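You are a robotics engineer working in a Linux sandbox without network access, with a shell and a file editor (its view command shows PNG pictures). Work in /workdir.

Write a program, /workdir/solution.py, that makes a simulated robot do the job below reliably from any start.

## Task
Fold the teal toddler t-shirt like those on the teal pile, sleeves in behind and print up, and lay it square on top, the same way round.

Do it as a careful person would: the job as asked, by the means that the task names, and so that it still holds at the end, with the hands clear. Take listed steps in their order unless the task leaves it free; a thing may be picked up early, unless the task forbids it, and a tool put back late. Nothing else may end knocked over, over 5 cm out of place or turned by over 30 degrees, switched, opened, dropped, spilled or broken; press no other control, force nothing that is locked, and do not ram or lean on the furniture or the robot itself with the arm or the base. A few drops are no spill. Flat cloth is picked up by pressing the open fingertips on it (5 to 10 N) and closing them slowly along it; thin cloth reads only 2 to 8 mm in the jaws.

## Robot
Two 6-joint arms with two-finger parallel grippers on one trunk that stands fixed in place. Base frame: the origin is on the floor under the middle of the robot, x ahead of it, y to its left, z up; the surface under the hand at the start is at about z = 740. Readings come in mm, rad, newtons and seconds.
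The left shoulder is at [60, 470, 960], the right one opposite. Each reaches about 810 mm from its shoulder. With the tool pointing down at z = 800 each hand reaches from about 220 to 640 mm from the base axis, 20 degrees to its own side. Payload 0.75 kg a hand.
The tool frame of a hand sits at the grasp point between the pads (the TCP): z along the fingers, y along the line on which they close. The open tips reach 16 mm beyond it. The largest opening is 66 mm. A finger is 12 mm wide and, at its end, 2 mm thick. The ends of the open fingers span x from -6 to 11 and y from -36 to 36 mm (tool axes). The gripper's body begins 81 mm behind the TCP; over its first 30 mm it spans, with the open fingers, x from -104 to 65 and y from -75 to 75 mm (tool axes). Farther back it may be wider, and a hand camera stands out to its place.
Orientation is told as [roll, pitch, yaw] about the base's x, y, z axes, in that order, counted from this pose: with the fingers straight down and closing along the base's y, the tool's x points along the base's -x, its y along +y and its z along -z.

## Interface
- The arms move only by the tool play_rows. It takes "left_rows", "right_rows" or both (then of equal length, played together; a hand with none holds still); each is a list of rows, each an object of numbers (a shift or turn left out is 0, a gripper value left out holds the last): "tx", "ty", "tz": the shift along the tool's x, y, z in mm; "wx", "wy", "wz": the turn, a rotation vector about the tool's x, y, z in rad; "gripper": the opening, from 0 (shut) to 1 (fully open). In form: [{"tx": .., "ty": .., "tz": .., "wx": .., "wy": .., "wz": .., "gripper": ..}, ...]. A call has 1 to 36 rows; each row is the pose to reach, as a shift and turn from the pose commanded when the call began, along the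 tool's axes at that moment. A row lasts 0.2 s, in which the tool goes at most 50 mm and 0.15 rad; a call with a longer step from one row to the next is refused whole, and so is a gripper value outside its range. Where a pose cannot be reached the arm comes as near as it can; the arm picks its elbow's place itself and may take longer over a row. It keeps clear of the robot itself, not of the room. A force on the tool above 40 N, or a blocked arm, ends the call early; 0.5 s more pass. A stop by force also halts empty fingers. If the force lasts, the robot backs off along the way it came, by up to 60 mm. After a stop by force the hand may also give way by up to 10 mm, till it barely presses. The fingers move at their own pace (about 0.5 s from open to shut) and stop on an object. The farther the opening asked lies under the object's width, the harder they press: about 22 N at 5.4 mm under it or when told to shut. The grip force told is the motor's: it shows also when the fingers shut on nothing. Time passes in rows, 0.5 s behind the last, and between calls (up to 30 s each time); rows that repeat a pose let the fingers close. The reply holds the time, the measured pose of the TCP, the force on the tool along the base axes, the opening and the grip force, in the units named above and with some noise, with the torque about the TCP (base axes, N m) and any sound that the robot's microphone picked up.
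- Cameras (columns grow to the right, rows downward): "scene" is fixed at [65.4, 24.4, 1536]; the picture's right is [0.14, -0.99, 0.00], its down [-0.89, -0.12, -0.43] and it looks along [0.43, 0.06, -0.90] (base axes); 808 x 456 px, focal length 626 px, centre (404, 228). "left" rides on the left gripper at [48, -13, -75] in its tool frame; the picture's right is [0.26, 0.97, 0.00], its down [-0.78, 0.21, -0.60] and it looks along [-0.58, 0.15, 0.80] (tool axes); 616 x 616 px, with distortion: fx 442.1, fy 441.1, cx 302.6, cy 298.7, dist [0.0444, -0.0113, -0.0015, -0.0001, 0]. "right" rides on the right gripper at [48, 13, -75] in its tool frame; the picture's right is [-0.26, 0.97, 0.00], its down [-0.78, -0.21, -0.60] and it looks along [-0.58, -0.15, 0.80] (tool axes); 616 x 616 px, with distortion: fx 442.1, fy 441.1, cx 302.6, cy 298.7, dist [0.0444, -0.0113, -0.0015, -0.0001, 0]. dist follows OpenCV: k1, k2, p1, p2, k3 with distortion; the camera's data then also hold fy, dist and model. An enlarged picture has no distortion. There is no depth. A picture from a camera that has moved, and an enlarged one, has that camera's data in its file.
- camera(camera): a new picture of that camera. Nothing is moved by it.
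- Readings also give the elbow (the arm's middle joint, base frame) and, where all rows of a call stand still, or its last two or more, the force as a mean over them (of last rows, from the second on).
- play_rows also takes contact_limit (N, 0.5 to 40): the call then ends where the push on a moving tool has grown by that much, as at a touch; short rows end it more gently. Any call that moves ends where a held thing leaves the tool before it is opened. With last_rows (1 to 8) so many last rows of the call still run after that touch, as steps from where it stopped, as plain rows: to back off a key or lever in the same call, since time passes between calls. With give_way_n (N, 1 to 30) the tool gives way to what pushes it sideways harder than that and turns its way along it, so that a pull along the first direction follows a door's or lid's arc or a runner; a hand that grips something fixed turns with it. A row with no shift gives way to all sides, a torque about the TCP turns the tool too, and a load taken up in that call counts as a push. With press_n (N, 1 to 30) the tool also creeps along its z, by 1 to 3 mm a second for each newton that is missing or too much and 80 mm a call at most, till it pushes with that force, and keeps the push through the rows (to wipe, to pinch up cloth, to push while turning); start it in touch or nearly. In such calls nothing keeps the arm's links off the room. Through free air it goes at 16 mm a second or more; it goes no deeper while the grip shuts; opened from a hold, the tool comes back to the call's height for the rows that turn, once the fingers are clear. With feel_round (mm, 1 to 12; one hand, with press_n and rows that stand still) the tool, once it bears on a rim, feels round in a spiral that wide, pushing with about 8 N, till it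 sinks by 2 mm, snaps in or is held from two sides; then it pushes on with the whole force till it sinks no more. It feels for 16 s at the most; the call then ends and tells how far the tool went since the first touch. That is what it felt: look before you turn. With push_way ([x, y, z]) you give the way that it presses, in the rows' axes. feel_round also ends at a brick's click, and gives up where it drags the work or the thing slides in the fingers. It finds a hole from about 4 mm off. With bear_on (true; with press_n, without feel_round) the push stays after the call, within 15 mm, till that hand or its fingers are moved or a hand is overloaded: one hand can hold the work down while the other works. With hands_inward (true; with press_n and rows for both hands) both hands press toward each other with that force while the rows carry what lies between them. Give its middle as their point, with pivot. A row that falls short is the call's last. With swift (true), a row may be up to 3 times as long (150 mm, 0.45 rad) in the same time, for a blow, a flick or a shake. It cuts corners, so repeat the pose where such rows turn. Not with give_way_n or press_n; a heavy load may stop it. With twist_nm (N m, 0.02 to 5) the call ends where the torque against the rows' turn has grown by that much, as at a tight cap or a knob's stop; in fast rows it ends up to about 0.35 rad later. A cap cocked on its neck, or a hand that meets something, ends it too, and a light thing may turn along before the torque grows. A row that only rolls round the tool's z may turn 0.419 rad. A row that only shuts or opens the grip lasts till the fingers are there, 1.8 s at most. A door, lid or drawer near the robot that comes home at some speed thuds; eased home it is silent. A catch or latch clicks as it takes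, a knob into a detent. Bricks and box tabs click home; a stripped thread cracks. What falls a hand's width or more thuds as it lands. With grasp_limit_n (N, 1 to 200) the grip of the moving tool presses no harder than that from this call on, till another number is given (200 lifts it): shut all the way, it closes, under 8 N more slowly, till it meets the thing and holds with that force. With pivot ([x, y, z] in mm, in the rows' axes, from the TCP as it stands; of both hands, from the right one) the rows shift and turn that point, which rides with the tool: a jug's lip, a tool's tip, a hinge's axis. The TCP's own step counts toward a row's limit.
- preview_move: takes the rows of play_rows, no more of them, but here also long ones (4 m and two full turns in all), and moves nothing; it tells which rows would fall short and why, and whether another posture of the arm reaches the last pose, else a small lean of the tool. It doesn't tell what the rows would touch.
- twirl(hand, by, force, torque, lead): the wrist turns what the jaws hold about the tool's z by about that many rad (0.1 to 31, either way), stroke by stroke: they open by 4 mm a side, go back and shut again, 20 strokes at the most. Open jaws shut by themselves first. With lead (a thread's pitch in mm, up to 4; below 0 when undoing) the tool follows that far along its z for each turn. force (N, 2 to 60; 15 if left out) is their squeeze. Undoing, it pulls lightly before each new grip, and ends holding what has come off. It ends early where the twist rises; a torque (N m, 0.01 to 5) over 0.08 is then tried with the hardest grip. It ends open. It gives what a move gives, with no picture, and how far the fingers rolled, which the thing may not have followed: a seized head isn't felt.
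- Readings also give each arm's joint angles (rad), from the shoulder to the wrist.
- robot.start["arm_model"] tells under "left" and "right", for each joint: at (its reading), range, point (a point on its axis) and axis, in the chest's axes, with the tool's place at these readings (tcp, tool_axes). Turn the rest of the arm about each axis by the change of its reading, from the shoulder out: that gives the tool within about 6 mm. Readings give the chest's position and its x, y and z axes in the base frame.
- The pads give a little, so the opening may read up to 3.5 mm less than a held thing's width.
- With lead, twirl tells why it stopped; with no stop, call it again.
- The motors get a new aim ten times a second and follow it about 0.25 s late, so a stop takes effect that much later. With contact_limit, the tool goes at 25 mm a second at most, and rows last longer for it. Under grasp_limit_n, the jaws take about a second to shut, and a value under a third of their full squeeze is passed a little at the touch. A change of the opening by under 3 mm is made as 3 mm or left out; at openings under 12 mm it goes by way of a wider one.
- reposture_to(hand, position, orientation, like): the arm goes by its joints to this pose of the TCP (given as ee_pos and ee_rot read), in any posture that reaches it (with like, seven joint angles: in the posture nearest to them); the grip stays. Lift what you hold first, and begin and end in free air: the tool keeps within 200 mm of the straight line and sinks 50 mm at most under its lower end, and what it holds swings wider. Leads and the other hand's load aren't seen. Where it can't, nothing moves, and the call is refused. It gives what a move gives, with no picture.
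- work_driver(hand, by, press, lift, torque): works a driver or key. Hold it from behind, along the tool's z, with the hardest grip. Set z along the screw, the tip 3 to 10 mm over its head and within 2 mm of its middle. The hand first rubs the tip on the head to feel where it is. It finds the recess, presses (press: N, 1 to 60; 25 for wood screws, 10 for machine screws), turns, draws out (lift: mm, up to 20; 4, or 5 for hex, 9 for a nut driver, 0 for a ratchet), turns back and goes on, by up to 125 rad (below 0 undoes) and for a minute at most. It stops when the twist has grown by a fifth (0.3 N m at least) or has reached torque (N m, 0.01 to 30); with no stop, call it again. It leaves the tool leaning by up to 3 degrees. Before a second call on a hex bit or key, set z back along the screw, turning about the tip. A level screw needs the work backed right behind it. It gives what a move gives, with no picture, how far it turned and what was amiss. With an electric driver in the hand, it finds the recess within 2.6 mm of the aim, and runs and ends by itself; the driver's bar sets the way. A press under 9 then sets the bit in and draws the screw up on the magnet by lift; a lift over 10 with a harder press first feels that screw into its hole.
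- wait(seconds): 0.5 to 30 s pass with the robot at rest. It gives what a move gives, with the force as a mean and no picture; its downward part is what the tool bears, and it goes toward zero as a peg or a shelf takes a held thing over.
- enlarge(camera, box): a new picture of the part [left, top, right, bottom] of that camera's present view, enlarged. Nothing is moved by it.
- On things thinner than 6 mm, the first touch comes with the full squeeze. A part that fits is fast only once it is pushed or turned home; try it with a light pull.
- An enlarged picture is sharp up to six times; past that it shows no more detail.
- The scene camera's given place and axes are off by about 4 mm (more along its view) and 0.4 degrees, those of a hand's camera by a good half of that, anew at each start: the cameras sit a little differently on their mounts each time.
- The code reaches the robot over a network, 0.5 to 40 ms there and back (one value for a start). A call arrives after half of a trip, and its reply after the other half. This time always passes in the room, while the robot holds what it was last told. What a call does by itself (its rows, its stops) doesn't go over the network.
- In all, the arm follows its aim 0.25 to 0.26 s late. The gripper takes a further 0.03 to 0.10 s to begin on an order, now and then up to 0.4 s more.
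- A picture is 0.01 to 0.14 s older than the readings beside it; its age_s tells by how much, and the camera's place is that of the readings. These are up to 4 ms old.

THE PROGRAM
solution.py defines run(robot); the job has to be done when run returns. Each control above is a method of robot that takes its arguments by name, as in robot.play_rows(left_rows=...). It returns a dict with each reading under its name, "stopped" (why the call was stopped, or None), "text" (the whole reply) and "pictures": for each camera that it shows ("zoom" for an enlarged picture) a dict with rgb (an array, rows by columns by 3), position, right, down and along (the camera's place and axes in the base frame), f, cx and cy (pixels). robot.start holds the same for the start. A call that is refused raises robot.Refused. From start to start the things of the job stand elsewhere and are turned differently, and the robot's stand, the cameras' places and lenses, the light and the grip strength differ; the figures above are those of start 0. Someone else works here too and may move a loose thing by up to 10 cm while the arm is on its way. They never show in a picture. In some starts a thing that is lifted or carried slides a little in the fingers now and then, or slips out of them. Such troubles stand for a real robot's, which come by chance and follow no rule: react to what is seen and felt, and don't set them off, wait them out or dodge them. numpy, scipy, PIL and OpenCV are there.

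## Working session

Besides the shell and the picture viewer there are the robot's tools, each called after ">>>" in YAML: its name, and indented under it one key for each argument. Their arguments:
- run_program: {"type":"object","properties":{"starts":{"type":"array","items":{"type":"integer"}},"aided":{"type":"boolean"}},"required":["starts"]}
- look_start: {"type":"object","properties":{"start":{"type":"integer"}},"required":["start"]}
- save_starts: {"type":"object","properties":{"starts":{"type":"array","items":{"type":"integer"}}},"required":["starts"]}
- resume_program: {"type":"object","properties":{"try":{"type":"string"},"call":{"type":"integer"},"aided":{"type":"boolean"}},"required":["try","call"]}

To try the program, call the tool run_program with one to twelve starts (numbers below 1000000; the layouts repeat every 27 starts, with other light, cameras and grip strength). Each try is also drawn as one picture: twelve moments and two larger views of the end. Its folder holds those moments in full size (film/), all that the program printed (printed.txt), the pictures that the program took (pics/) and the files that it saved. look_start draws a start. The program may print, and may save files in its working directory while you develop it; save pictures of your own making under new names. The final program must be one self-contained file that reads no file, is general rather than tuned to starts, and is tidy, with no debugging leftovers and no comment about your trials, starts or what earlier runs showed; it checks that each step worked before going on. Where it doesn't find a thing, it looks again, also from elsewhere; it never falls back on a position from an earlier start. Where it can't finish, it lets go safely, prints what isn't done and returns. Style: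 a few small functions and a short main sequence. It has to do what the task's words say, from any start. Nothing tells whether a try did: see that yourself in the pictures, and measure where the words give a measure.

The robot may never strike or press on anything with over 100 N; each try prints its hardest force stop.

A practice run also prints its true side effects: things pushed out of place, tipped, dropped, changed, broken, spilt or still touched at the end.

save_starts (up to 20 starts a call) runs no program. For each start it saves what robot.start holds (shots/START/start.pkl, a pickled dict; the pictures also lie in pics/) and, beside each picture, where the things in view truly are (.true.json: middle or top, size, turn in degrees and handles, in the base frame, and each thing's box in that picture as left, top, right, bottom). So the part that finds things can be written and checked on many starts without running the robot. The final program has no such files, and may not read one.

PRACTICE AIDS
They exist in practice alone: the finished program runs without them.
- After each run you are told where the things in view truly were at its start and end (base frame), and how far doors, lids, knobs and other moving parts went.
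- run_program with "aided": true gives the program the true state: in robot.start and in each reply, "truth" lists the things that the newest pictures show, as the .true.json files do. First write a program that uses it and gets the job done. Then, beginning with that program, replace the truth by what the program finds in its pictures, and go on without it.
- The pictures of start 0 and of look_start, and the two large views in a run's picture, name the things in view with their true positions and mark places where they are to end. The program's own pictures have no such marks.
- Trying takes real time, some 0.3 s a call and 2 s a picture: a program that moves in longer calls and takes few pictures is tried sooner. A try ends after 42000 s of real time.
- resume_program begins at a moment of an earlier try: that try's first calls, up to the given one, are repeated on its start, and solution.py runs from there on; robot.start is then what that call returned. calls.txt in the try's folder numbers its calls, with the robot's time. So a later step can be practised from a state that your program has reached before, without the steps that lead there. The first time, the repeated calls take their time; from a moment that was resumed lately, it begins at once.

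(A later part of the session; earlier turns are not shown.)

```bash
cd /workdir; ls dev; cat dev/hook.py; cat dev/v1.py; cat dev/build.sh; cat dev/ed.py; cat dev/dry2.py; cat dev/g.py; cat dev/fin.py
```

```text
a1.py
a2.py
a3.py
build.sh
c1.py
c2.py
c3.py
c_arms_028.py
cal1.pkl
cal1.py
cal2.py
clean.py
cover.py
d_steps_028.py
d_steps_M.py
d_steps_N.py
d_steps_open.py
dry.py
dry2.py
e1.py
e10.py
e11.py
e12.py
e13.py
e14.py
e2.py
e3.py
e4.py
e5.py
e6.py
e7.py
e8.py
e9.py
ed.py
fin.py
g.py
grid.py
hook.py
kin.py
lib.py
lib2.py
main_028.py
main_029.py
main_031.py
main_032.py
main_033.py
main_034.py
mont.py
o1.py
o2.py
o3.py
o4.py
old
p1.py
raw.py
t1.py
t2.py
t3.py
t4.py
t5.py
t6.py
tpl.py
v1.py
v2.py
vis.py


# ======== dev hook
import os as _os, sys as _sys, pickle as _pickle, traceback as _tb
def _log(*a):
    with open('log.txt','a') as f: print(*a,file=f)
def _where():
    f=_sys._getframe(2); n=[]
    while f:
        c=f.f_code.co_name
        if c not in('attempt','run','_run','move','play','picture','fold_and_stack','fold','views','closely','<module>') and f.f_globals is globals() and c[0] not in '<_': n.append(c)
        f=f.f_back
    return '.'.join(n[::-1])
class _Proxy:
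    def __init__(s,r): s.r=r; s.start=r.start; s.Refused=r.Refused; s.n=0; s.last=r.start; s.arms=None
    def keep(s,r,cam,name):
        pic=r['pictures'][cam]; cv2.imwrite(name+'.png',pic['rgb'][:,:,::-1])
        _pickle.dump({**{k:v for k,v in {**s.last,**r}.items() if k!='pictures'},'cam':'scene' if cam=='zoom' else cam,'pic':{k:v for k,v in pic.items() if k!='rgb'}},open(name+'.pkl','wb'))
    def camera(s,camera):
        r=s.r.camera(camera=camera); s.n+=1; w=_where(); s.keep(r,camera,'%03d_%s_%s'%(s.n,camera[0],w)); s.truth=r.get('truth',[])
        if camera=='scene': s.scene={k:np.asarray(v) for k,v in r['pictures']['scene'].items()}
        _log(f'#{s.n} pic {camera} {w}',*[f"{t['name'][:6]}:{t['centre']},{t.get('yaw')}" +(f" c={t['own_corners'][:2]} n={t['neck']}" if 'neck' in t else '') for t in s.truth if camera=='scene' or 'spot' in w])
        return r
    def snap(s,w):
        for cam in CAMS:
            r=s.r.camera(camera=cam); s.n+=1; s.keep(r,cam,'%03d_%s_snap.%s'%(s.n,cam[0],w))
            if cam=='scene': _log(f'#{s.n} snap',*[f"c={t['own_corners'][:2]} n={t['neck']}" for t in r.get('truth',[]) if 'neck' in t])
    def zoom(s,name,c,half=150,z=770):
        P=np.array([[c[0]+i*half,c[1]+j*half,z] for i in(-1,1) for j in(-1,1)]); uv=np.stack(project(s.scene,P),-1)
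        lo=np.maximum(uv.min(0),0); hi=np.minimum(uv.max(0),[808,456])
        r=s.r.enlarge(camera='scene',box=[int(lo[0]),int(lo[1]),int(hi[0]),int(hi[1])]); s.n+=1; s.keep(r,'zoom',name)
    def play_rows(s,**kw):
        r=s.last=s.r.play_rows(**kw); s.n+=1; s.hands=[k[:-5] for k in kw if k.endswith('_rows')]; return r
    def __getattr__(s,k):
        def f(**kw):
            s.n+=1; r=getattr(s.r,k)(**kw); _log(f'#{s.n} {k}',r['stopped'],r['text'][:200] if k!='wait' else ''); return r
        return f
_play=Arms.play
def _logged_play(s,plan,*a,**k):
    try: _play(s,plan,*a,**k)
    finally:
        l=s.reading; w=_where()
        if not w.endswith('park') or l['stopped']:
            _log(f"#{s.robot.n} t={l['clock']:.1f} {w}",*[f"{h[0].upper()} {np.round(p.tip).astype(int)} e={np.round(s.felt(h).tip-p.tip).astype(int)} F={np.round(l[h+'_contact_force']).astype(int)} g={l[h+'_finger_gap']}/{l[h+'_gripper_force']:.0f}" for h,p in plan[-1].items()],l['stopped'] or '',' | '.join(x for x in l['text'].split('\n') if 'short' in x or 'sound' in x.lower())[:200])
    if w.split('.')[0] in SNAP and w.split('.')[-1] in('carry',) and len(plan)>3 or w.split('.')[0] in SNAP and w.endswith('pinch') and list(plan[-1].values())[0].opening==0:
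        s.robot.snap(w)
Arms.play=_logged_play
SNAP=('lay_on_pile',); CAMS=('scene',)
_find=find; _match=Plan.match; _q=[None]
def _logged_match(s,*a):
    r=_match(s,*a); _q[0]=np.round(r,2); return r
Plan.match=_logged_match
def find(picture,shape,expected,*a):
    _q[0]=None; f=_find(picture,shape,expected,*a)
    _log('   find',shape.name,_q[0],'exp',expected.place.round(),round(expected.yaw),'->',f and f'{f.frame.place.round()} {f.frame.yaw:.1f} size {(np.ptp(shape.outline,axis=0)*f.scale).round()}')
    return f
_edge=edge_offset
def edge_offset(*a,**k):
    r=_edge(*a,**k); _log('   edge',r if r is None else round(r,1)); return r
_init=Trouble.__init__
def _trouble(s,*a): _init(s,*a); _log('TROUBLE',_where(),*a)
Trouble.__init__=_trouble
def _after(name,where):
    f=globals()[name]
    def _g(arms,*a):
        r=f(arms,*a); arms.robot.zoom(name,where(r,*a)); return r
    globals()[name]=_g
_fold=fold
def fold(arms,shirt,before,after,*a):
    r=_fold(arms,shirt,before,after,*a)
    if after is STRIP: arms.robot.zoom('strip',r.at(-90,0),210)
    if after is BUNDLE: arms.robot.zoom('fold_in_half',r.place)
    return r
_after('turn_round',lambda r,*a:r.place); _after('lay_on_pile',lambda r,b,p:p.frame.place)
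_top=print_top
def print_top(*a):
    r=_top(*a); _log('   top',r if r is None else r.round()); return r
_motif=Plan.motif
def _logged_motif(s,*a):
    r=_motif(s,*a); _log('   motif',len(r)); return r
Plan.motif=_logged_motif
_run=run
def run(robot):
    n=int(_os.getcwd().split('start')[-1].split('_')[0]); globals()['RUN']=int(_os.path.basename(_os.getcwd()).split('_')[0]); globals().update(VARIANT(n)); _log('variant',VARIANT(n))
    try: _run(_Proxy(robot))
    except Exception: _log(_tb.format_exc()[-900:])
def VARIANT(n):
    k=n%27
    f=[30,40][k%2]; d=(36-f)*0.707
    return dict(SLEEVE=Flap((round(-41+d),round(195+d)),40,f,([1,-6][k%2],[-12,-20][k//2%2]-[3,0][k%2])),CORNER=CORNER._replace(landing=(HEM+27,[30,38,34][k//4%3])))
#!/bin/bash
# build.sh [variant file]: with an argument, a dev build
cd /workdir
cp src/main.py dev/clean.py
if [ -n "$1" ]; then cat dev/clean.py dev/hook.py $1 > solution.py; else cp dev/clean.py solution.py; fi
python3 -m py_compile solution.py && wc -l dev/clean.py
class Ed:
    def __init__(s,p='/workdir/src/main.py'): s.p=p; s.s=open(p).read()
    def rep(s,a,b):
        assert a in s.s,a
        s.s=s.s.replace(a,b)
    def span(s,a,b,new):
        i=s.s.index(a); s.s=s.s[:i]+new+s.s[s.s.index(b,i+1):]
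    def save(s): open(s.p,'w').write(s.s)
import sys; sys.path.insert(0,'/workdir/dev')
from kin import Check
exec(open('/workdir/dev/clean.py').read())
import pickle
L={0:(236,116,-8,377,-301,-14),1:(228,58,2,320,-409,-4),2:(249,50,-2,424,-363,11),3:(230,-40,-4,339,-520,29),4:(237,18,3,357,-430,-2),5:(234,72,-6,454,-430,9),6:(210,6,-9,439,-407,28),7:(260,71,18,421,-275,32),8:(218,102,-11,368,-359,4),9:(248,148,-22,463,-377,20),10:(252,-24,20,440,-383,16),11:(232,106,3,446,-387,-6),12:(214,-91,11,394,-474,-3),13:(255,14,0,333,-415,15),
 20:(260,5,-22,470,-520,-20),21:(260,75,22,340,-270,-20),22:(262,-140,22,470,-500,32),23:(255,220,-22,400,-290,0)}
def where():
    f=sys._getframe(2); n=[]
    while f:
        c=f.f_code.co_name
        if c not in('attempt','run','move','play','fold_and_stack') and c[0]!='<': n.append(c)
        f=f.f_back
    return '.'.join(n[::-1])
class R:
    Refused=KeyError
    def __init__(s,k): s.start=pickle.load(open(f'/workdir/shots/{k%14}/start.pkl','rb'))
def play(s,plan):
    w=where(); S.t+=.5+.2*len(plan); S.n+=1
    for ways in plan:
        for h,q in ways.items():
            r=row(s.aim[h],q); assert np.linalg.norm([r['tx'],r['ty'],r['tz']])<50 and np.linalg.norm([r['wx'],r['wy'],r['wz']])<.15
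        s.aim.update(ways); [S.c.note(h+' lean',-np.degrees(np.arccos(min(1,-a.axes[2,2])))+40,f'{S.n}{w}') for h,a in ways.items()]; S.c.row({h:(a.tip,a.axes) for h,a in s.aim.items()},f'{S.n}{w}')
_felt=Arms.felt; Arms.felt=lambda s,h:s.aim[h]._replace(tip=s.aim[h].tip-14*UP,opening=max(s.aim[h].opening,3)) if hasattr(s,'aim') else _felt(s,h)
Arms.play=play; Arms.picture=lambda s,c:None; Arms.lag=lambda s,h:np.array([0,0,-10. if s.aim[h].tip[2]<748 else 0])
Arms.pressing=lambda s,h:12; check_held=lambda *a:None; edge_offset=lambda *a:0; find_collar=lambda *a:None
class Plan:
    def __init__(s,*a): pass
    def rim(s): pass
def find(p,shape,e,*a):
    if shape in(PILE,FULL_PILE) if 0 else shape.name.startswith('pile'):
        if not S.p: e=Frame(S.l[3:5],S.l[5]); S.p=1
    elif not S.s: e=Frame(Frame(S.l[:2],S.l[2]).at(287,0),S.l[2]); S.s=1
    return Found(shape,e,np.ones(2),1,Rim(np.zeros((1,2)),None))
print_top=lambda *a:np.array([8.,5])
class S: pass
for a in sys.argv[1:]: exec(a)
for k,l in L.items():
    S.l=l; S.t=S.n=S.p=S.s=0; S.c=Check(); run(R(k))
    print(k,round(S.t),{k:v for k,v in S.c.worst.items() if v[0]<(15 if 'table' in k or 'plate' in k else 14 if 'q5min' in k else 2 if 'q2' in k else 4.7)})
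"""g.py RUN starts|all patterns cols size [half]  (pattern may end in :k for the k-th match, :* for all)"""
import sys; sys.path.insert(0,'/workdir/dev')
from vis import *
import os,glob
def tile(run,n,size,half):
    if n is None: return np.zeros((size,size,3),np.uint8)
    r,p=shot(run,n); p={**p,**{k:np.array(p[k],float) for k in('position','right','down','along')}}
    if r['cam']=='scene':
        t=[t for t in r.get('truth',[]) if 'toddler' in t['name']]
        x,y,z=t[0]['centre'] if t else (400,0,748)
        im=top(p,min(z,792),(x+half,x-half),(y+half,y-half),2*half/size)
    else: im=p['rgb'][::-1,::-1]
    im=cv2.resize(np.ascontiguousarray(im),(size,size),interpolation=cv2.INTER_AREA)
    cv2.putText(im,run.split('start')[-1]+' '+n[:26],(3,12),0,0.4,(255,255,0),1)
    return im
a=sys.argv
if a[2]=='all': runs=sorted([os.path.basename(d) for i in a[1].split(',') for d in glob.glob(f'/workdir/runs/{i}_start*')],key=lambda s:int(s.split('start')[-1]))
else: runs=[f'{i}_start{s}' for i in a[1].split(',') for s in a[2].split(',') if os.path.exists(f'/workdir/runs/{i}_start{s}')]
cols=int(a[4]); size=int(a[5]); half=int(a[6]) if len(a)>6 else 150; ims=[]
for r in runs:
    for pat in a[3].split(','):
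        pat,_,k=pat.partition(':'); m=sorted(os.path.basename(f)[:-4] for f in glob.glob(f'/workdir/runs/{r}/{pat}.pkl'))
        if k=='*': ims+=[tile(r,n,size,half) for n in m]
        else:
            k=int(k or -1); ims.append(tile(r,m[k] if -len(m)<=k<len(m) else None,size,half))
while len(ims)%cols: ims.append(np.zeros_like(ims[0]))
save(np.vstack([np.hstack(ims[i:i+cols]) for i in range(0,len(ims),cols)]))
"""fin.py RUNGLOB: the shirt's true box in the true frame of the pile's top shirt, when held / let go / at the end"""
import sys,glob,os,pickle,numpy as np
def loc(P,tp):
    a=np.radians(tp['yaw']+90); R=np.array([[np.cos(a),np.sin(a)],[-np.sin(a),np.cos(a)]]); return (np.array(P)[...,:2]-np.array(tp['centre'][:2]))@R.T
def box(s,tp):
    c=loc(s['corners'],tp); c=c[np.argsort(-c[:,0])]; far=c[:2][np.argsort(-c[:2,1])]; near=c[2:][np.argsort(-c[2:,1])]
    L=np.linalg.norm(far-near,axis=1).mean(); W=np.linalg.norm(far[0]-far[1]); d=(far-near).mean(0)
    return f"{L:.0f}x{W:.0f} yaw {np.degrees(np.arctan2(d[1],d[0])):3.0f} far {far[:,0].mean()-99.5:3.0f} near {-near[:,0].mean()-99.5:3.0f} L {(far[0,1]+near[0,1])/2-90:3.0f} R {-(far[1,1]+near[1,1])/2-90:3.0f} top {s['top_z']:.0f} neck {loc(s['neck'],tp).round()}"
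for d in sorted(glob.glob(f'/workdir/runs/{sys.argv[1]}'),key=lambda s:int(s.split('start')[-1])):
    fs=sorted(glob.glob(d+'/[0-9]*.pkl')); out=[]; tp=None; first=None
    for f in fs:
        r=pickle.load(open(f,'rb')); T=r.get('truth',[]); ps=[x for x in T if 'folded' in x['name']]; ss=[x for x in T if 'neck' in x]
        if ps: tp=max(ps,key=lambda x:x['centre'][2])
        if ss and ss[0]['centre'][2]>780 and ss[0]['top_z']<840 and ps:
            if any(k in f for k in sys.argv[2:]): out.append(f"  {os.path.basename(f)[:28]:28} pile {tp['centre']} {tp['yaw']+90:.0f} | {box(ss[0],tp)}")
    print(d.split('/')[-1]); print('\n'.join(out))
```

View /workdir/start0/pics/000_scene.png

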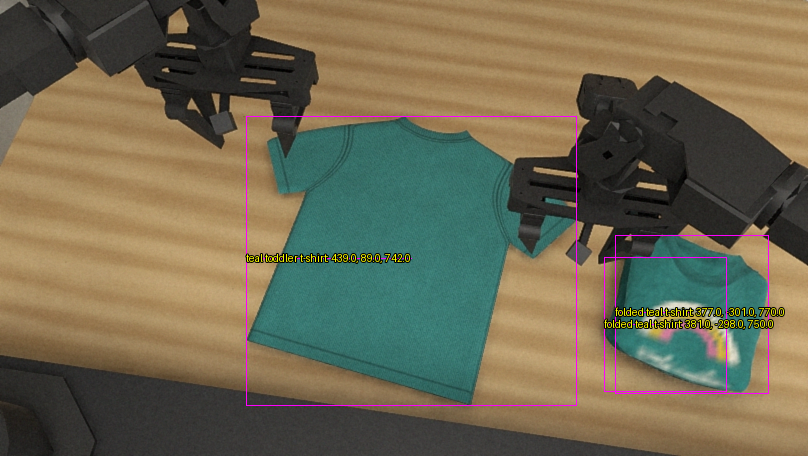

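```bash
cd /workdir; cat dev/kin.py; cat dev/vis.py; ls runs | tail -30; cat shots/0/pics/*scene*.true.json | head -80
```

```text
import numpy as np
SH={'left':np.array([60,470,960.]),'right':np.array([60,-470,960.])}
def joints(h,tip,R):
    """az, q2, q3, q4, q5, q6 (deg) on the start's branch"""
    w=tip-216*R[:,2]-SH[h]; az=np.arctan2(w[1],w[0]); r=np.hypot(w[0],w[1]); d=np.hypot(r,w[2])
    c=(306**2+d*d-300**2)/(2*306*d)
    if c>1: return None
    up=np.arctan2(r,w[2])-np.arccos(c); e=np.array([np.cos(az),np.sin(az),0]); z=np.array([0,0,1.])
    E=306*(np.sin(up)*e+np.cos(up)*z); f=(w-E)/300; a=np.cross(z,e); dn=np.cross(a,f)
    t=R[:,2]; q5=np.arccos(t@f); q4=np.arctan2(t@a,t@dn)
    a2=np.cross(f,t); a2/=np.linalg.norm(a2)
    q6=np.arctan2(np.cross(a2,R[:,1])@t,a2@R[:,1])
    return np.degrees([az,up-0.196,np.arccos(np.clip(E@f/306,-1,1)),q4,q5,q6])
BODY=np.array([[x,y,z] for x in(-104,-50,0,65) for y in(-75,0,75) for z in(-97,-127)]+[[85,y,-95] for y in(-30,30)]+[[x,y,-160] for x in(-104,40) for y in(-40,40)]+[[0,y,0] for y in(-36,36)],float)
class Check:
    def __init__(s): s.worst={}; s.prev={}
    def note(s,k,v,tag):
        if k not in s.worst or v<s.worst[k][0]: s.worst[k]=(round(float(v),1),tag)
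    def row(s,P,tag):
        for h,(p,R) in P.items():
            q=joints(h,p,R)
            if q is None: s.note(h+' reach',-99,tag); continue
            s.note(h+' q2',70-q[1],tag); s.note(h+' q5',126-q[4],tag); s.note(h+' q5min',q[4],tag)
            if h in s.prev: q[5]+=360*np.round((s.prev[h][5]-q[5])/360)
            s.note(h+' roll',175-abs(q[5]),tag); s.prev[h]=q
            B=p+BODY@R.T; s.note(h+' plate',np.max([B[:,0]-180,B[:,2]-850],0).min(),tag); s.note(h+' table',B[:-2,2].min()-740,tag)
        A,B=[p+BODY@R.T for p,R in P.values()]; n=P['left'][0]-P['right'][0]; n[2]=0; n/=np.linalg.norm(n)
        s.note('hands',(A@n).min()-(B@n).max(),tag)
if __name__=='__main__':
    import pickle; from scipy.spatial.transform import Rotation as Rot
    for s in(0,1):
      st=pickle.load(open(f'/workdir/shots/{s}/start.pkl','rb'))
      for h in SH:
        R=Rot.from_euler('xyz',st[h+'_ee_rot']).as_matrix()@np.diag([-1,1,-1]); print(joints(h,np.array(st[h+'_ee_pos'])+16*R[:,2],R).round(1),np.degrees(st[h+'_joint angles']).round(1))
import numpy as np, cv2, json
def load(path):
    pic=json.load(open(path[:-4]+'.json'))
    for k in('position','right','down','along'): pic[k]=np.array(pic[k],float)
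    pic['rgb']=cv2.imread(path)[:,:,::-1].copy()
    return pic
def project(pic,P):
    d=np.asarray(P,float)-pic['position']
    z=np.maximum(d@pic['along'],1e-3); x=d@pic['right']/z; y=d@pic['down']/z
    if 'dist' in pic:
        k1,k2,p1,p2,k3=pic['dist']; r=np.minimum(x*x+y*y,2.5); s=1+k1*r+k2*r*r+k3*r**3
        x,y=x*s+2*p1*x*y+p2*(r+2*x*x),y*s+p1*(r+2*y*y)+2*p2*x*y
    return np.stack([pic['cx']+pic['f']*x,pic['cy']+pic.get('fy',pic['f'])*y],-1)
def top(pic,z=742,x=(720,140),y=(450,-680),res=1):
    X,Y=np.meshgrid(np.arange(x[0],x[1],-res),np.arange(y[0],y[1],-res),indexing='ij')
    uv=project(pic,np.stack([X,Y,np.full(X.shape,z)],-1)).astype(np.float32)-0.5
    return cv2.remap(pic['rgb'],uv[...,0],uv[...,1],cv2.INTER_CUBIC)
def local(pic,o,yaw,z=742,u=(450,-50),v=(260,-260),res=1,grid=True):
    U,V=np.meshgrid(np.arange(u[0],u[1],-res),np.arange(v[0],v[1],-res),indexing='ij')
    c,s=np.cos(yaw),np.sin(yaw)
    uv=project(pic,np.stack([o[0]+c*U-s*V,o[1]+s*U+c*V,np.full(U.shape,z)],-1)).astype(np.float32)-0.5
    im=cv2.remap(pic['rgb'],uv[...,0],uv[...,1],cv2.INTER_CUBIC)
    if grid:
        for a in range(-500,500,50):
            r=int((u[0]-a)/res); q=int((v[0]-a)/res)
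            cv2.line(im,(0,r),(8,r),(255,255,0),1); cv2.putText(im,str(a),(10,r+4),0,0.35,(255,255,0))
            cv2.line(im,(q,0),(q,8),(255,255,0),1); cv2.putText(im,str(a),(q-10,20),0,0.35,(255,255,0))
        for a in(-90,0,90):
            q=int((v[0]-a)/res); im[::4,q]=(255,0,255)
    return im
def save(im,name='/workdir/m.png'): cv2.imwrite(name,np.ascontiguousarray(im[:,:,::-1]))
import pickle
from scipy.optimize import least_squares
from scipy.spatial.transform import Rotation as Rot
def shot(run,name):
    r=pickle.load(open(f'/workdir/runs/{run}/{name}.pkl','rb')); pic=r['pic']; pic['rgb']=cv2.imread(f'/workdir/runs/{run}/{name}.png')[:,:,::-1].copy()
    return r,pic
def axes(pic):
    A=np.stack([pic['right'],pic['down'],pic['along']],1); u,_,v=np.linalg.svd(A); return u@v
def rays(pic,uv):
    K=np.array([[pic['f'],0,pic['cx']],[0,pic.get('fy',pic['f']),pic['cy']],[0,0,1]])
    n=cv2.undistortPoints(np.asarray(uv,float).reshape(-1,1,2),K,np.asarray(pic.get('dist',np.zeros(5)),float)).reshape(-1,2)
    return np.c_[n,np.ones(len(n))]
def masks(rgb):
    f=cv2.GaussianBlur(rgb.astype(np.float32),(0,0),1.0); R,G,B=f[...,0],f[...,1],f[...,2]
    t=(G-R)/(G+R+8); w=(R-B)/(R+B+8)
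    return t,w
def edge_points(pic,n=400):
    t,w=masks(pic['rgb']); teal=(t>0.10).astype(np.uint8); wood=((w>0.13)&(t<0)).astype(np.uint8)
    teal=cv2.morphologyEx(teal,cv2.MORPH_OPEN,np.ones((3,3)))
    wood=cv2.dilate(cv2.erode(wood,np.ones((5,5))),np.ones((13,13)))
    e=(teal>0)&(cv2.erode(teal,np.ones((3,3)),borderValue=1)==0)&(wood>0)
    v,u=np.nonzero(e); k=np.linspace(0,len(u)-1,min(n,len(u))).astype(int)
    return np.c_[u[k],v[k]]+0.5
HALF=np.array([(0,150.1),(232.7,150.3),(217.2,188.2),(297.1,238.5),(307.7,228.9),(336,179.8),(354.7,142.1),(388.2,61.6),(398.9,49.9),(389,32.4),(384.6,11.6)])
OUT=np.vstack([HALF,HALF[::-1]*[1,-1]])
def poly_dist(P,poly):
    a=poly; d=np.roll(poly,-1,0)-a
    t=np.clip(((P[:,None]-a)*d).sum(-1)/(d*d).sum(-1),0,1); r=P[:,None]-a-t[...,None]*d
    D=np.hypot(r[...,0],r[...,1]); k=D.argmin(1); i=np.arange(len(P))
    return D[i,k]*np.sign(d[k,0]*r[i,k,1]-d[k,1]*r[i,k,0])
def tframe(t):
    c=np.array(t['own_corners']);h=(c[0]+c[1])[:2]/2;d=np.array(t['neck'])[:2]-h
    return h,np.arctan2(d[1],d[0])
def to_frame(P,o,yaw):
    c,s=np.cos(yaw),np.sin(yaw); return (P[:,:2]-o)@np.array([[c,-s],[s,c]])
def fk(m,q):
    R=np.eye(3); t=np.zeros(3)
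    for p,a,d in zip(m['point'],m['axis'],np.array(q)-m['at']):
        Q=Rot.from_rotvec(np.array(a)*d).as_matrix(); t=t+R@(p-Q@p); R=R@Q
    return R@m['tcp']+t+[0,0,960], R@np.array(m['tool_axes']).T
def ik(m,p,R):
    f=lambda q:(lambda P,Q:np.r_[P-p,200*Rot.from_matrix(Q@R.T).as_rotvec(),q[2]])(*fk(m,q))
    return least_squares(f,m['at']).x
032_start168
032_start169
032_start170
032_start171
032_start172
032_start173
033_start189
033_start190
033_start191
033_start192
033_start193
033_start194
033_start195
033_start196
033_start197
033_start198
033_start199
033_start200
034_start216
034_start217
034_start218
034_start219
034_start220
034_start221
034_start222
034_start223
034_start224
034_start225
034_start226
034_start227
{"time_s": 0.0, "things": [{"name": "teal toddler t-shirt", "centre": [439.0, 89.0, 742.0], "corners": [[215.0, -33.0, 742.0], [508.0, -153.0, 743.0], [570.0, 303.0, 743.0], [256.0, 265.0, 743.0]], "top_z": 748.0, "own_corners": [[215.0, -33.0, 742.0], [256.0, 265.0, 743.0], [570.0, 303.0, 743.0], [508.0, -153.0, 743.0]], "lies_open": 1.0, "neck": [617.0, 64.0, 742.0], "box": [246, 116, 576, 405]}, {"name": "folded teal t-shirt", "centre": [377.0, -301.0, 770.0], "size": [180.0, 199.0, 20.0], "yaw": -104.0, "tilt": 0, "foot_top_z": [760.0, 781.0], "box": [615, 235, 768, 393]}, {"name": "folded teal t-shirt", "centre": [381.0, -298.0, 750.0], "size": [180.0, 199.0, 20.0], "yaw": -107.0, "tilt": 0, "foot_top_z": [737.0, 762.0], "box": [604, 257, 726, 391]}]}
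```

```bash
cd /workdir; cat dev/d_steps_N.py; ls runs | grep -E '^02[3-7]' | tr '\n' ' '; ls runs/025_start*/ | head -80
```

```text
# ---------------------------------------------------------------- handling cloth

Hold = namedtuple("Hold", "edge outward axes")

BITE, OVERHANG = 26, 8
SCOOP_LEAN = 24
SCOOP = [(-18, 56), (10, 36), (28, 0)]
SCOOP_PRESS = 2


def check_held(arms, hands, least):
    if min(arms.felt(hand).opening for hand in hands) < least:
        raise Trouble("the cloth is not in the fingers")


def pinch(arms, shape, frame, holds):
    """Press the open fingers down astride an edge and draw the outer one in. Returns how far off the edges were."""
    opening = BITE + OVERHANG
    middle = {hand: hold.edge + hold.outward * (OVERHANG - BITE) / 2 for hand, hold in holds.items()}
    arms.move({hand: [Way(middle[hand] + 60 * UP, hold.axes, opening), Way(middle[hand] + 16 * UP, step=25)]
               for hand, hold in holds.items()})
    check_unmoved(arms, shape, frame)
    shift = {hand: edge_shift(arms, hand, hold.edge, hold.outward, shape.heights) for hand, hold in holds.items()}
    down = {hand: middle[hand] + shift[hand] + arms.lag(hand) * (1, 1, 0) - 12 * UP for hand in holds}
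    arms.move({hand: [Way(down[hand] + 24 * UP), Way(down[hand], step=10), Way()] for hand in holds})
    arms.move({hand: [Way(down[hand] - hold.outward * opening / 2, opening=0, step=4.5), Way()]
               for hand, hold in holds.items()})
    check_held(arms, holds, 0.5)
    return shift


def scoop(arms, frame, holds):
    """Get the outer fingers under all the layers of an edge and close them. Returns how far off the edges were."""
    def way(hand, stage, height, step):
        (depth, opening), hold = SCOOP[stage], holds[hand]
        axes = lean(hold.axes, hold.outward, SCOOP_LEAN)
        to_middle = -axes[:, 1] * np.sign(axes[:, 1] @ hold.outward) * opening / 2
        return Way(hold.edge + shift[hand] - depth * hold.outward + height * UP + to_middle, axes, opening, step)

    shift = {hand: np.zeros(3) for hand in holds}
    arms.move({hand: [way(hand, 0, 80, 45), way(hand, 0, 18, 25)] for hand in holds})
    check_unmoved(arms, BUNDLE, frame)
    shift = {hand: edge_shift(arms, hand, hold.edge, hold.outward, (6, 12)) for hand, hold in holds.items()}
    arms.move({hand: [way(hand, 0, 14, 25), way(hand, 0, -10, 10), Way()] for hand in holds})
    level = {hand: -10 - arms.lag(hand)[2] - SCOOP_PRESS for hand in holds}
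    arms.move({hand: [way(hand, 0, level[hand], 10), way(hand, 1, level[hand], 6)] for hand in holds})
    arms.move({hand: [way(hand, 2, level[hand], 1), Way(), Way()] for hand in holds})
    check_held(arms, holds, 0.5)
    return shift


def slide(arms, start, goal, spots):
    """Press the cloth at one spot for each hand (u, v, the hand's yaw) and take it along the table."""
    def way(hand, share, height, step=45):
        (u, v, yaw), frame = spots[hand], start.toward(goal, share)
        return Way(frame.at(u, v, height), downward(frame.yaw + yaw, 19), 50, step)

    travel = max(np.linalg.norm(way(hand, 1, 0).tip - way(hand, 0, 0).tip) for hand in spots)
    shares = np.linspace(0, 1, int(travel / 15 + abs(wrap(goal.yaw - start.yaw)) / 15) + 2)[1:]
    arms.move({hand: [way(hand, 0, 90), way(hand, 0, 25, 30), way(hand, 0, -10, 12)] for hand in spots})
    arms.move({hand: [way(hand, share, -10) for share in shares] + [way(hand, 1, 20, 15), way(hand, 1, 90)]
               for hand in spots})
    arms.park()


# ---------------------------------------------------------------- moving the pile

def push_pile(arms, start, goal, back=0):
    """Push the pile along with the right hand's open fingers, which lean back from it by the given angle."""
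    u, v = start.toward(goal, 0.5).local(goal.place)
    bearing = np.degrees(np.arctan2(v, u))
    side = 90 * round(bearing / 90)
    depth = 84 if side % 180 else 93
    across = -np.clip(depth * np.tan(np.radians(bearing - side)), -45, 45)

    def way(share, gap, height, step):
        pile = start.toward(goal, share)
        facing = Frame(pile.place, pile.yaw + side)
        axes = lean(downward(facing.yaw if side % 180 else pile.yaw), facing.axis(180), back)
        return Way(facing.at(-depth - 6 - gap, across, height), axes, FULL_OPENING, step)

    shares = np.linspace(0, 1, int(np.linalg.norm(goal.place - start.place) / 40) + 2)
    arms.move({"right": [way(0, 30, 140, 45), way(0, 30, 40, 30), way(0, 30, 10, 15)]})
    if arms.lag("right")[2] < -18:
        raise Trouble("the fingers have come down on the pile")
    arms.move({"right": [way(0, 0, 10, 10)] + [way(share, 0, 10, 20) for share in shares[1:]]
               + [way(1, 25, 15, 15), way(1, 35, 150, 40)]})


class Pile:
    """The pile, and the place that it came from once it has been moved."""

    def __init__(self):
        self.frame, self.home, self.shape = None, None, PILE

    def spot(self, arms):
        self.frame = spot_pile(arms, self.shape, self.frame)

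    def push(self, arms, goal):
        self.home = self.home or self.frame
        start, self.frame = self.frame, goal
        push_pile(arms, start, goal, 0 if self.shape is PILE else 22)

    def make_room(self, arms, outline):
        """Push the pile aside if it lies in the way of this outline."""
        self.spot(arms)
        sides = np.vstack([np.linspace(a, b, 12) for a, b in zip(outline, np.roll(outline, 1, 0))])
        room = off_outline(self.frame.local(sides), PILE.outline).min()
        if room < 25:
            self.push(arms, Frame(self.frame.at(0, room - 50), self.frame.yaw))

    def fetch(self, arms):
        """Bring the pile to where both hands reach it."""
        self.spot(arms)
        for _ in range(3):
            place = np.array([np.clip(self.frame.place[0], 330, 385), -160])
            dx, dy = place - self.frame.place
            self.push(arms, Frame(place, np.clip(-np.degrees(np.arctan2(dx, dy)), -15, 15)))
            arms.park()
            self.frame = see(arms, PILE, self.frame).frame
            if self.frame.close_to(Frame(place, 0), 35, 25):
                return
        raise Trouble("the pile has not come within reach")

    def put_back(self, arms):
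        for _ in range(4):
            self.push(arms, self.home)
            self.spot(arms)
            if self.frame.close_to(self.home, 25, 15):
                return
        raise Trouble("the pile is not back in its place")


# ---------------------------------------------------------------- the steps

SLEEVE_LANDING = 273
LAND_PAST_HEM = 16
GRIP_INSET = 38
LAY_DRAG = 8


def bring_into_reach(arms, shirt, pile):
    """Slide the open shirt sideways if one hand could not bring its sleeve to the middle."""
    for _ in range(3):
        shirt = see(arms, FLAT, shirt, 200, 40).frame
        x, y, _ = shirt.at(SLEEVE_LANDING, 0)
        if np.hypot(x - 60, abs(y) + 470) < 692:
            return shirt
        side, most = -np.sign(y), max(np.sqrt(672 ** 2 - (x - 60) ** 2) - 470, 0)
        goal = Frame(shirt.place + (0, side * (abs(y) - most)), shirt.yaw)
        if side < 0:
            pile.make_room(arms, np.array([goal.at(u, v)[:2] for u, v in FLAT.outline]))
        slide(arms, shirt, goal, {"left" if side > 0 else "right": (205, side * 130, side * 75)})
        shirt = goal
    raise Trouble("the shirt has not come within reach")


def fold_sleeve(arms, shirt, hand, before, after):
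    """Take the sleeve by its cuff and lay it, and that side of the shirt with it, on the back."""
    side, shirt = SIDE[hand], see(arms, before, shirt).frame
    outward = shirt.axis(side * 122)
    cuff = Hold(shirt.at(255, side * 212), outward, lean(downward(shirt.yaw + side * 32), outward, 3))
    shift = pinch(arms, before, shirt, {hand: cuff})[hand]
    start, end = cuff.edge - BITE * outward + shift, shirt.at(SLEEVE_LANDING, 0) + shift
    arc = [(0, 12), (0.12, 26), (0.3, 38), (0.5, 42), (0.7, 38), (0.88, 23), (1, 12)]
    arms.move({hand: [Way(blend(start, end, share) + height * UP, downward(shirt.yaw + side * (32 - 64 * share)), 0, 25)
                      for share, height in arc]})
    check_held(arms, [hand], 0.3)
    clear = end - 35 * side * shirt.axis(90 - side * 32) + 15 * UP
    arms.move({hand: [Way(opening=22), Way(clear, step=15), Way(clear + 60 * UP)]})
    arms.park([hand])
    return see(arms, after, shirt).frame


def draw_near(arms, strip):
    """Slide the folded strip to where both hands reach its shoulders."""
    for _ in range(4):
        strip = see(arms, STRIP, strip).frame
        (x, y, _), yaw = strip.at(SHIRT_LENGTH, 0), strip.yaw
        if x < 598 and abs(y) < 12 and abs(yaw) < 8:
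            return strip
        yaw = np.clip(yaw, -4, 4)
        goal = Frame(np.array([588, 0, 0]) - SHIRT_LENGTH * heading(yaw), yaw)
        far = 1 if y > 0 else -1
        slide(arms, strip, goal, both(lambda side: (280 if side == far else 90, side * 45, side * 60)))
        strip = goal
    raise Trouble("the shirt has not come within reach")


def fold_in_half(arms, strip):
    """Lift the shoulders and lay them on the hem, which turns the print up."""
    found = see(arms, STRIP, strip)
    strip, slope = found.frame, 22.6
    v = HALF_WIDTH * found.scale[1] - 8
    u = 388 - (v - 62) * np.tan(np.radians(slope))
    holds = both(lambda side: Hold(strip.at(u, side * v), strip.axis(side * slope),
                                   lean(downward(strip.yaw + side * (90 + slope), 26), strip.axis(side * slope), 6)))
    shift = pinch(arms, STRIP, strip, holds)
    strip_for_hands = Frame(strip.place + np.mean(list(shift.values()), 0)[:2], strip.yaw)

    def way(side, u, height, swing, opening=0, step=20, wider=0):
        return Way(strip_for_hands.at(u, side * (v - 8 + wider), height),
                   downward(strip.yaw + side * (90 + slope * swing), 22 + 4 * swing), opening, step)

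    top = u - 34
    arms.move(both(lambda side: [way(side, u - 24, 12, 1), way(side, top, 70, 0.7, step=25), way(side, top, 210, 0)]))
    check_held(arms, SIDE, 0.3)
    hem = top - 247
    rim = Plan(arms.picture("scene"), strip.at(hem, 0), 120, STRIP.heights, 2).rim()
    hem += edge_offset(rim, strip.at(hem, 0), strip.axis(180), 70, 50) or 0
    end = hem + LAND_PAST_HEM
    arc = [(0.1, 175), (0.3, 150), (0.6, 112), (0.85, 62), (1, 22)]
    arms.move(both(lambda side: [way(side, blend(top, end, share), height, -share) for share, height in arc]))
    arms.move(both(lambda side: [Way(opening=22), way(side, end - 30, 20, -1, 22, 15, 12),
                                 way(side, end - 30, 80, -1, 22, 45, 12)]))
    arms.park()
    return see_bundle(arms, Frame(strip.at(hem + 94, 0), strip.yaw + 180)).frame


def see_bundle(arms, expected):
    """The folded shirt, with u pointing away from its print and so to its collar."""
    found = see(arms, BUNDLE, expected, turn=44)
    if len(found.motif) < 300:
        raise Trouble("the print does not show")
    dx, dy = found.frame.place - found.motif.mean(0)
    quarters = round(wrap(np.degrees(np.arctan2(dy, dx)) - found.frame.yaw) / 90)
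    return found._replace(frame=Frame(found.frame.place, wrap(found.frame.yaw + 90 * quarters)),
                          scale=found.scale[::-1] if quarters % 2 else found.scale)


def turn_round(arms, bundle):
    """Turn the folded shirt on the table, a quarter at a time, till its collar points away from the robot."""
    for _ in range(5):
        bundle = see_bundle(arms, bundle).frame
        if bundle.close_to(Frame((358, 130), 0), 45, 12):
            return bundle
        left_to_turn = (bundle.yaw + 100) % 360 - 100
        goal = Frame((385, 30), left_to_turn - 90) if left_to_turn > 110 else Frame((358, 130), 0)
        angle = 93 + wrap(bundle.yaw - goal.yaw) / 2 - bundle.yaw
        u, v, _ = 64 * heading(angle)
        slide(arms, bundle, goal, {"left": (u, v, angle - 28), "right": (-u, -v, angle - 152)})
        bundle = goal
    raise Trouble("the shirt has not turned round")


def lay_on_pile(arms, bundle, pile):
    """Take the folded shirt by its sides near the collar, carry it hanging and lay it down from the fold onward."""
    target, found = see(arms, PILE, pile.frame).frame, see_bundle(arms, bundle)
    bundle, (length, width) = found.frame, BUNDLE.outline.max(0) * found.scale
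    u, v = length - GRIP_INSET, width - SCOOP[-1][0] + 4
    shift = scoop(arms, bundle, both(lambda side: Hold(bundle.at(u, side * width), bundle.axis(side * 90),
                                                       downward(bundle.yaw))))
    offset, hanging = np.mean(list(shift.values()), 0), length + u

    def way(side, frame, u, height, step, opening=0, wider=0):
        axes = lean(downward(frame.yaw), frame.axis(side * 90), SCOOP_LEAN)
        return Way(frame.at(u, side * (v + wider), height) + offset, axes, opening, step)

    clear, first = hanging + PILE_HEIGHT + 40, u - hanging - LAY_DRAG
    lift = [(0, 15), (0.1, 0.45 * hanging), (0.3, 0.8 * hanging), (0.45, clear)]
    arms.move(both(lambda side: [way(side, bundle, u - share * hanging, height, 20) for share, height in lift]))
    check_held(arms, SIDE, 0.3)
    arms.move(both(lambda side: [way(side, target, first, clear, 15), Way(), Way()]))
    arc = [(0, 0.92), (0.2, 0.8), (0.5, 0.56), (0.8, 0.27), (0.93, 0.1), (1, 0)]
    arms.move(both(lambda side: [way(side, target, blend(first, u, share), PILE_HEIGHT + 12 + rise * hanging, 15)
                                 for share, rise in arc]))
    pile.frame, pile.shape = target, FULL_PILE
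    arms.move(both(lambda side: [Way(opening=24), way(side, target, u, PILE_HEIGHT + 14, 12, 24, 30),
                                 way(side, target, u, PILE_HEIGHT + 90, 30, 24, 40)]))
    arms.park()
    see(arms, FULL_PILE, target)


def fold_and_stack(arms, pile):
    arms.park()
    shirt = attempt(arms, bring_into_reach, Frame((235, 50), 0), pile)
    shirt = attempt(arms, fold_sleeve, shirt, "left", FLAT, ONE_IN)
    shirt = attempt(arms, fold_sleeve, shirt, "right", ONE_IN, STRIP)
    shirt = attempt(arms, draw_near, shirt)
    bundle = attempt(arms, fold_in_half, shirt)
    bundle = attempt(arms, turn_round, bundle)
    attempt(arms, pile.fetch)
    attempt(arms, lay_on_pile, bundle, pile)


def run(robot):
    arms, pile = Arms(robot), Pile()
    try:
        fold_and_stack(arms, pile)
    except Trouble as trouble:
        print("The shirt is not folded and on the pile:", trouble)
        arms.let_go()
    try:
        if pile.home:
            attempt(arms, pile.put_back)
    except Trouble as trouble:
        print("The pile is not back in its place:", trouble)
    arms.let_go()
023_start40 024_start121 024_start13 024_start148 024_start175 024_start202 024_start229 024_start256 024_start283 024_start310 024_start40 024_start67 024_start94 025_start27 025_start28 025_start29 025_start30 025_start31 025_start32 025_start33 025_start34 025_start35 025_start36 025_start37 025_start38 026_start56 026_start57 026_start58 026_start59 026_start60 026_start61 026_start62 026_start63 026_start64 026_start65 026_start66 026_start67 027_start81 027_start82 027_start83 027_start84 027_start85 027_start86 027_start87 027_start88 027_start89 027_start90 027_start91 027_start92 runs/025_start27/:
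002_s_bring_into_reach.see.pkl
002_s_bring_into_reach.see.png
004_r_bring_into_reach.make_room.spot.spot_pile.look_down.pkl
004_r_bring_into_reach.make_room.spot.spot_pile.look_down.png
006_r_bring_into_reach.make_room.spot.spot_pile.look_down.pkl
006_r_bring_into_reach.make_room.spot.spot_pile.look_down.png
010_s_bring_into_reach.see.pkl
010_s_bring_into_reach.see.png
011_s_fold_sleeve.see.pkl
011_s_fold_sleeve.see.png
013_s_fold_sleeve.pinch.check_unmoved.pkl
013_s_fold_sleeve.pinch.check_unmoved.png
014_l_fold_sleeve.pinch.edge_shift.pkl
014_l_fold_sleeve.pinch.edge_shift.png
020_s_fold_sleeve.see.pkl
020_s_fold_sleeve.see.png
021_s_fold_sleeve.see.pkl
021_s_fold_sleeve.see.png
023_s_fold_sleeve.pinch.check_unmoved.pkl
023_s_fold_sleeve.pinch.check_unmoved.png
024_r_fold_sleeve.pinch.edge_shift.pkl
024_r_fold_sleeve.pinch.edge_shift.png
030_s_fold_sleeve.see.pkl
030_s_fold_sleeve.see.png
031_s_draw_near.see.pkl
031_s_draw_near.see.png
035_s_draw_near.see.pkl
035_s_draw_near.see.png
036_s_fold_in_half.see.pkl
036_s_fold_in_half.see.png
038_s_fold_in_half.pinch.check_unmoved.pkl
038_s_fold_in_half.pinch.check_unmoved.png
039_l_fold_in_half.pinch.edge_shift.pkl
039_l_fold_in_half.pinch.edge_shift.png
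040_r_fold_in_half.pinch.edge_shift.pkl
040_r_fold_in_half.pinch.edge_shift.png
044_s_fold_in_half.pkl
044_s_fold_in_half.png
048_s_fold_in_half.see_bundle.see.pkl
048_s_fold_in_half.see_bundle.see.png
050_s_turn_round.see_bundle.see.pkl
050_s_turn_round.see_bundle.see.png
054_s_turn_round.see_bundle.see.pkl
054_s_turn_round.see_bundle.see.png
058_s_turn_round.see_bundle.see.pkl
058_s_turn_round.see_bundle.see.png
061_r_fetch.spot.spot_pile.look_down.pkl
061_r_fetch.spot.spot_pile.look_down.png
065_s_fetch.see.pkl
065_s_fetch.see.png
066_s_lay_on_pile.see.pkl
066_s_lay_on_pile.see.png
067_s_lay_on_pile.see_bundle.see.pkl
067_s_lay_on_pile.see_bundle.see.png
069_s_lay_on_pile.scoop.check_unmoved.pkl
069_s_lay_on_pile.scoop.check_unmoved.png
070_l_lay_on_pile.scoop.edge_shift.pkl
070_l_lay_on_pile.scoop.edge_shift.png
071_r_lay_on_pile.scoop.edge_shift.pkl
071_r_lay_on_pile.scoop.edge_shift.png
080_s_lay_on_pile.see.pkl
080_s_lay_on_pile.see.png
085_r_put_back.spot.spot_pile.look_down.pkl
085_r_put_back.spot.spot_pile.look_down.png
087_r_put_back.spot.spot_pile.look_down.pkl
087_r_put_back.spot.spot_pile.look_down.png
089_r_put_back.spot.spot_pile.look_down.pkl
089_r_put_back.spot.spot_pile.look_down.png
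calls.txt
film
film.png
fold_in_half.pkl
fold_in_half.png
lay_on_pile.pkl
lay_on_pile.png
log.txt
pics
printed.txt
solution.py
```

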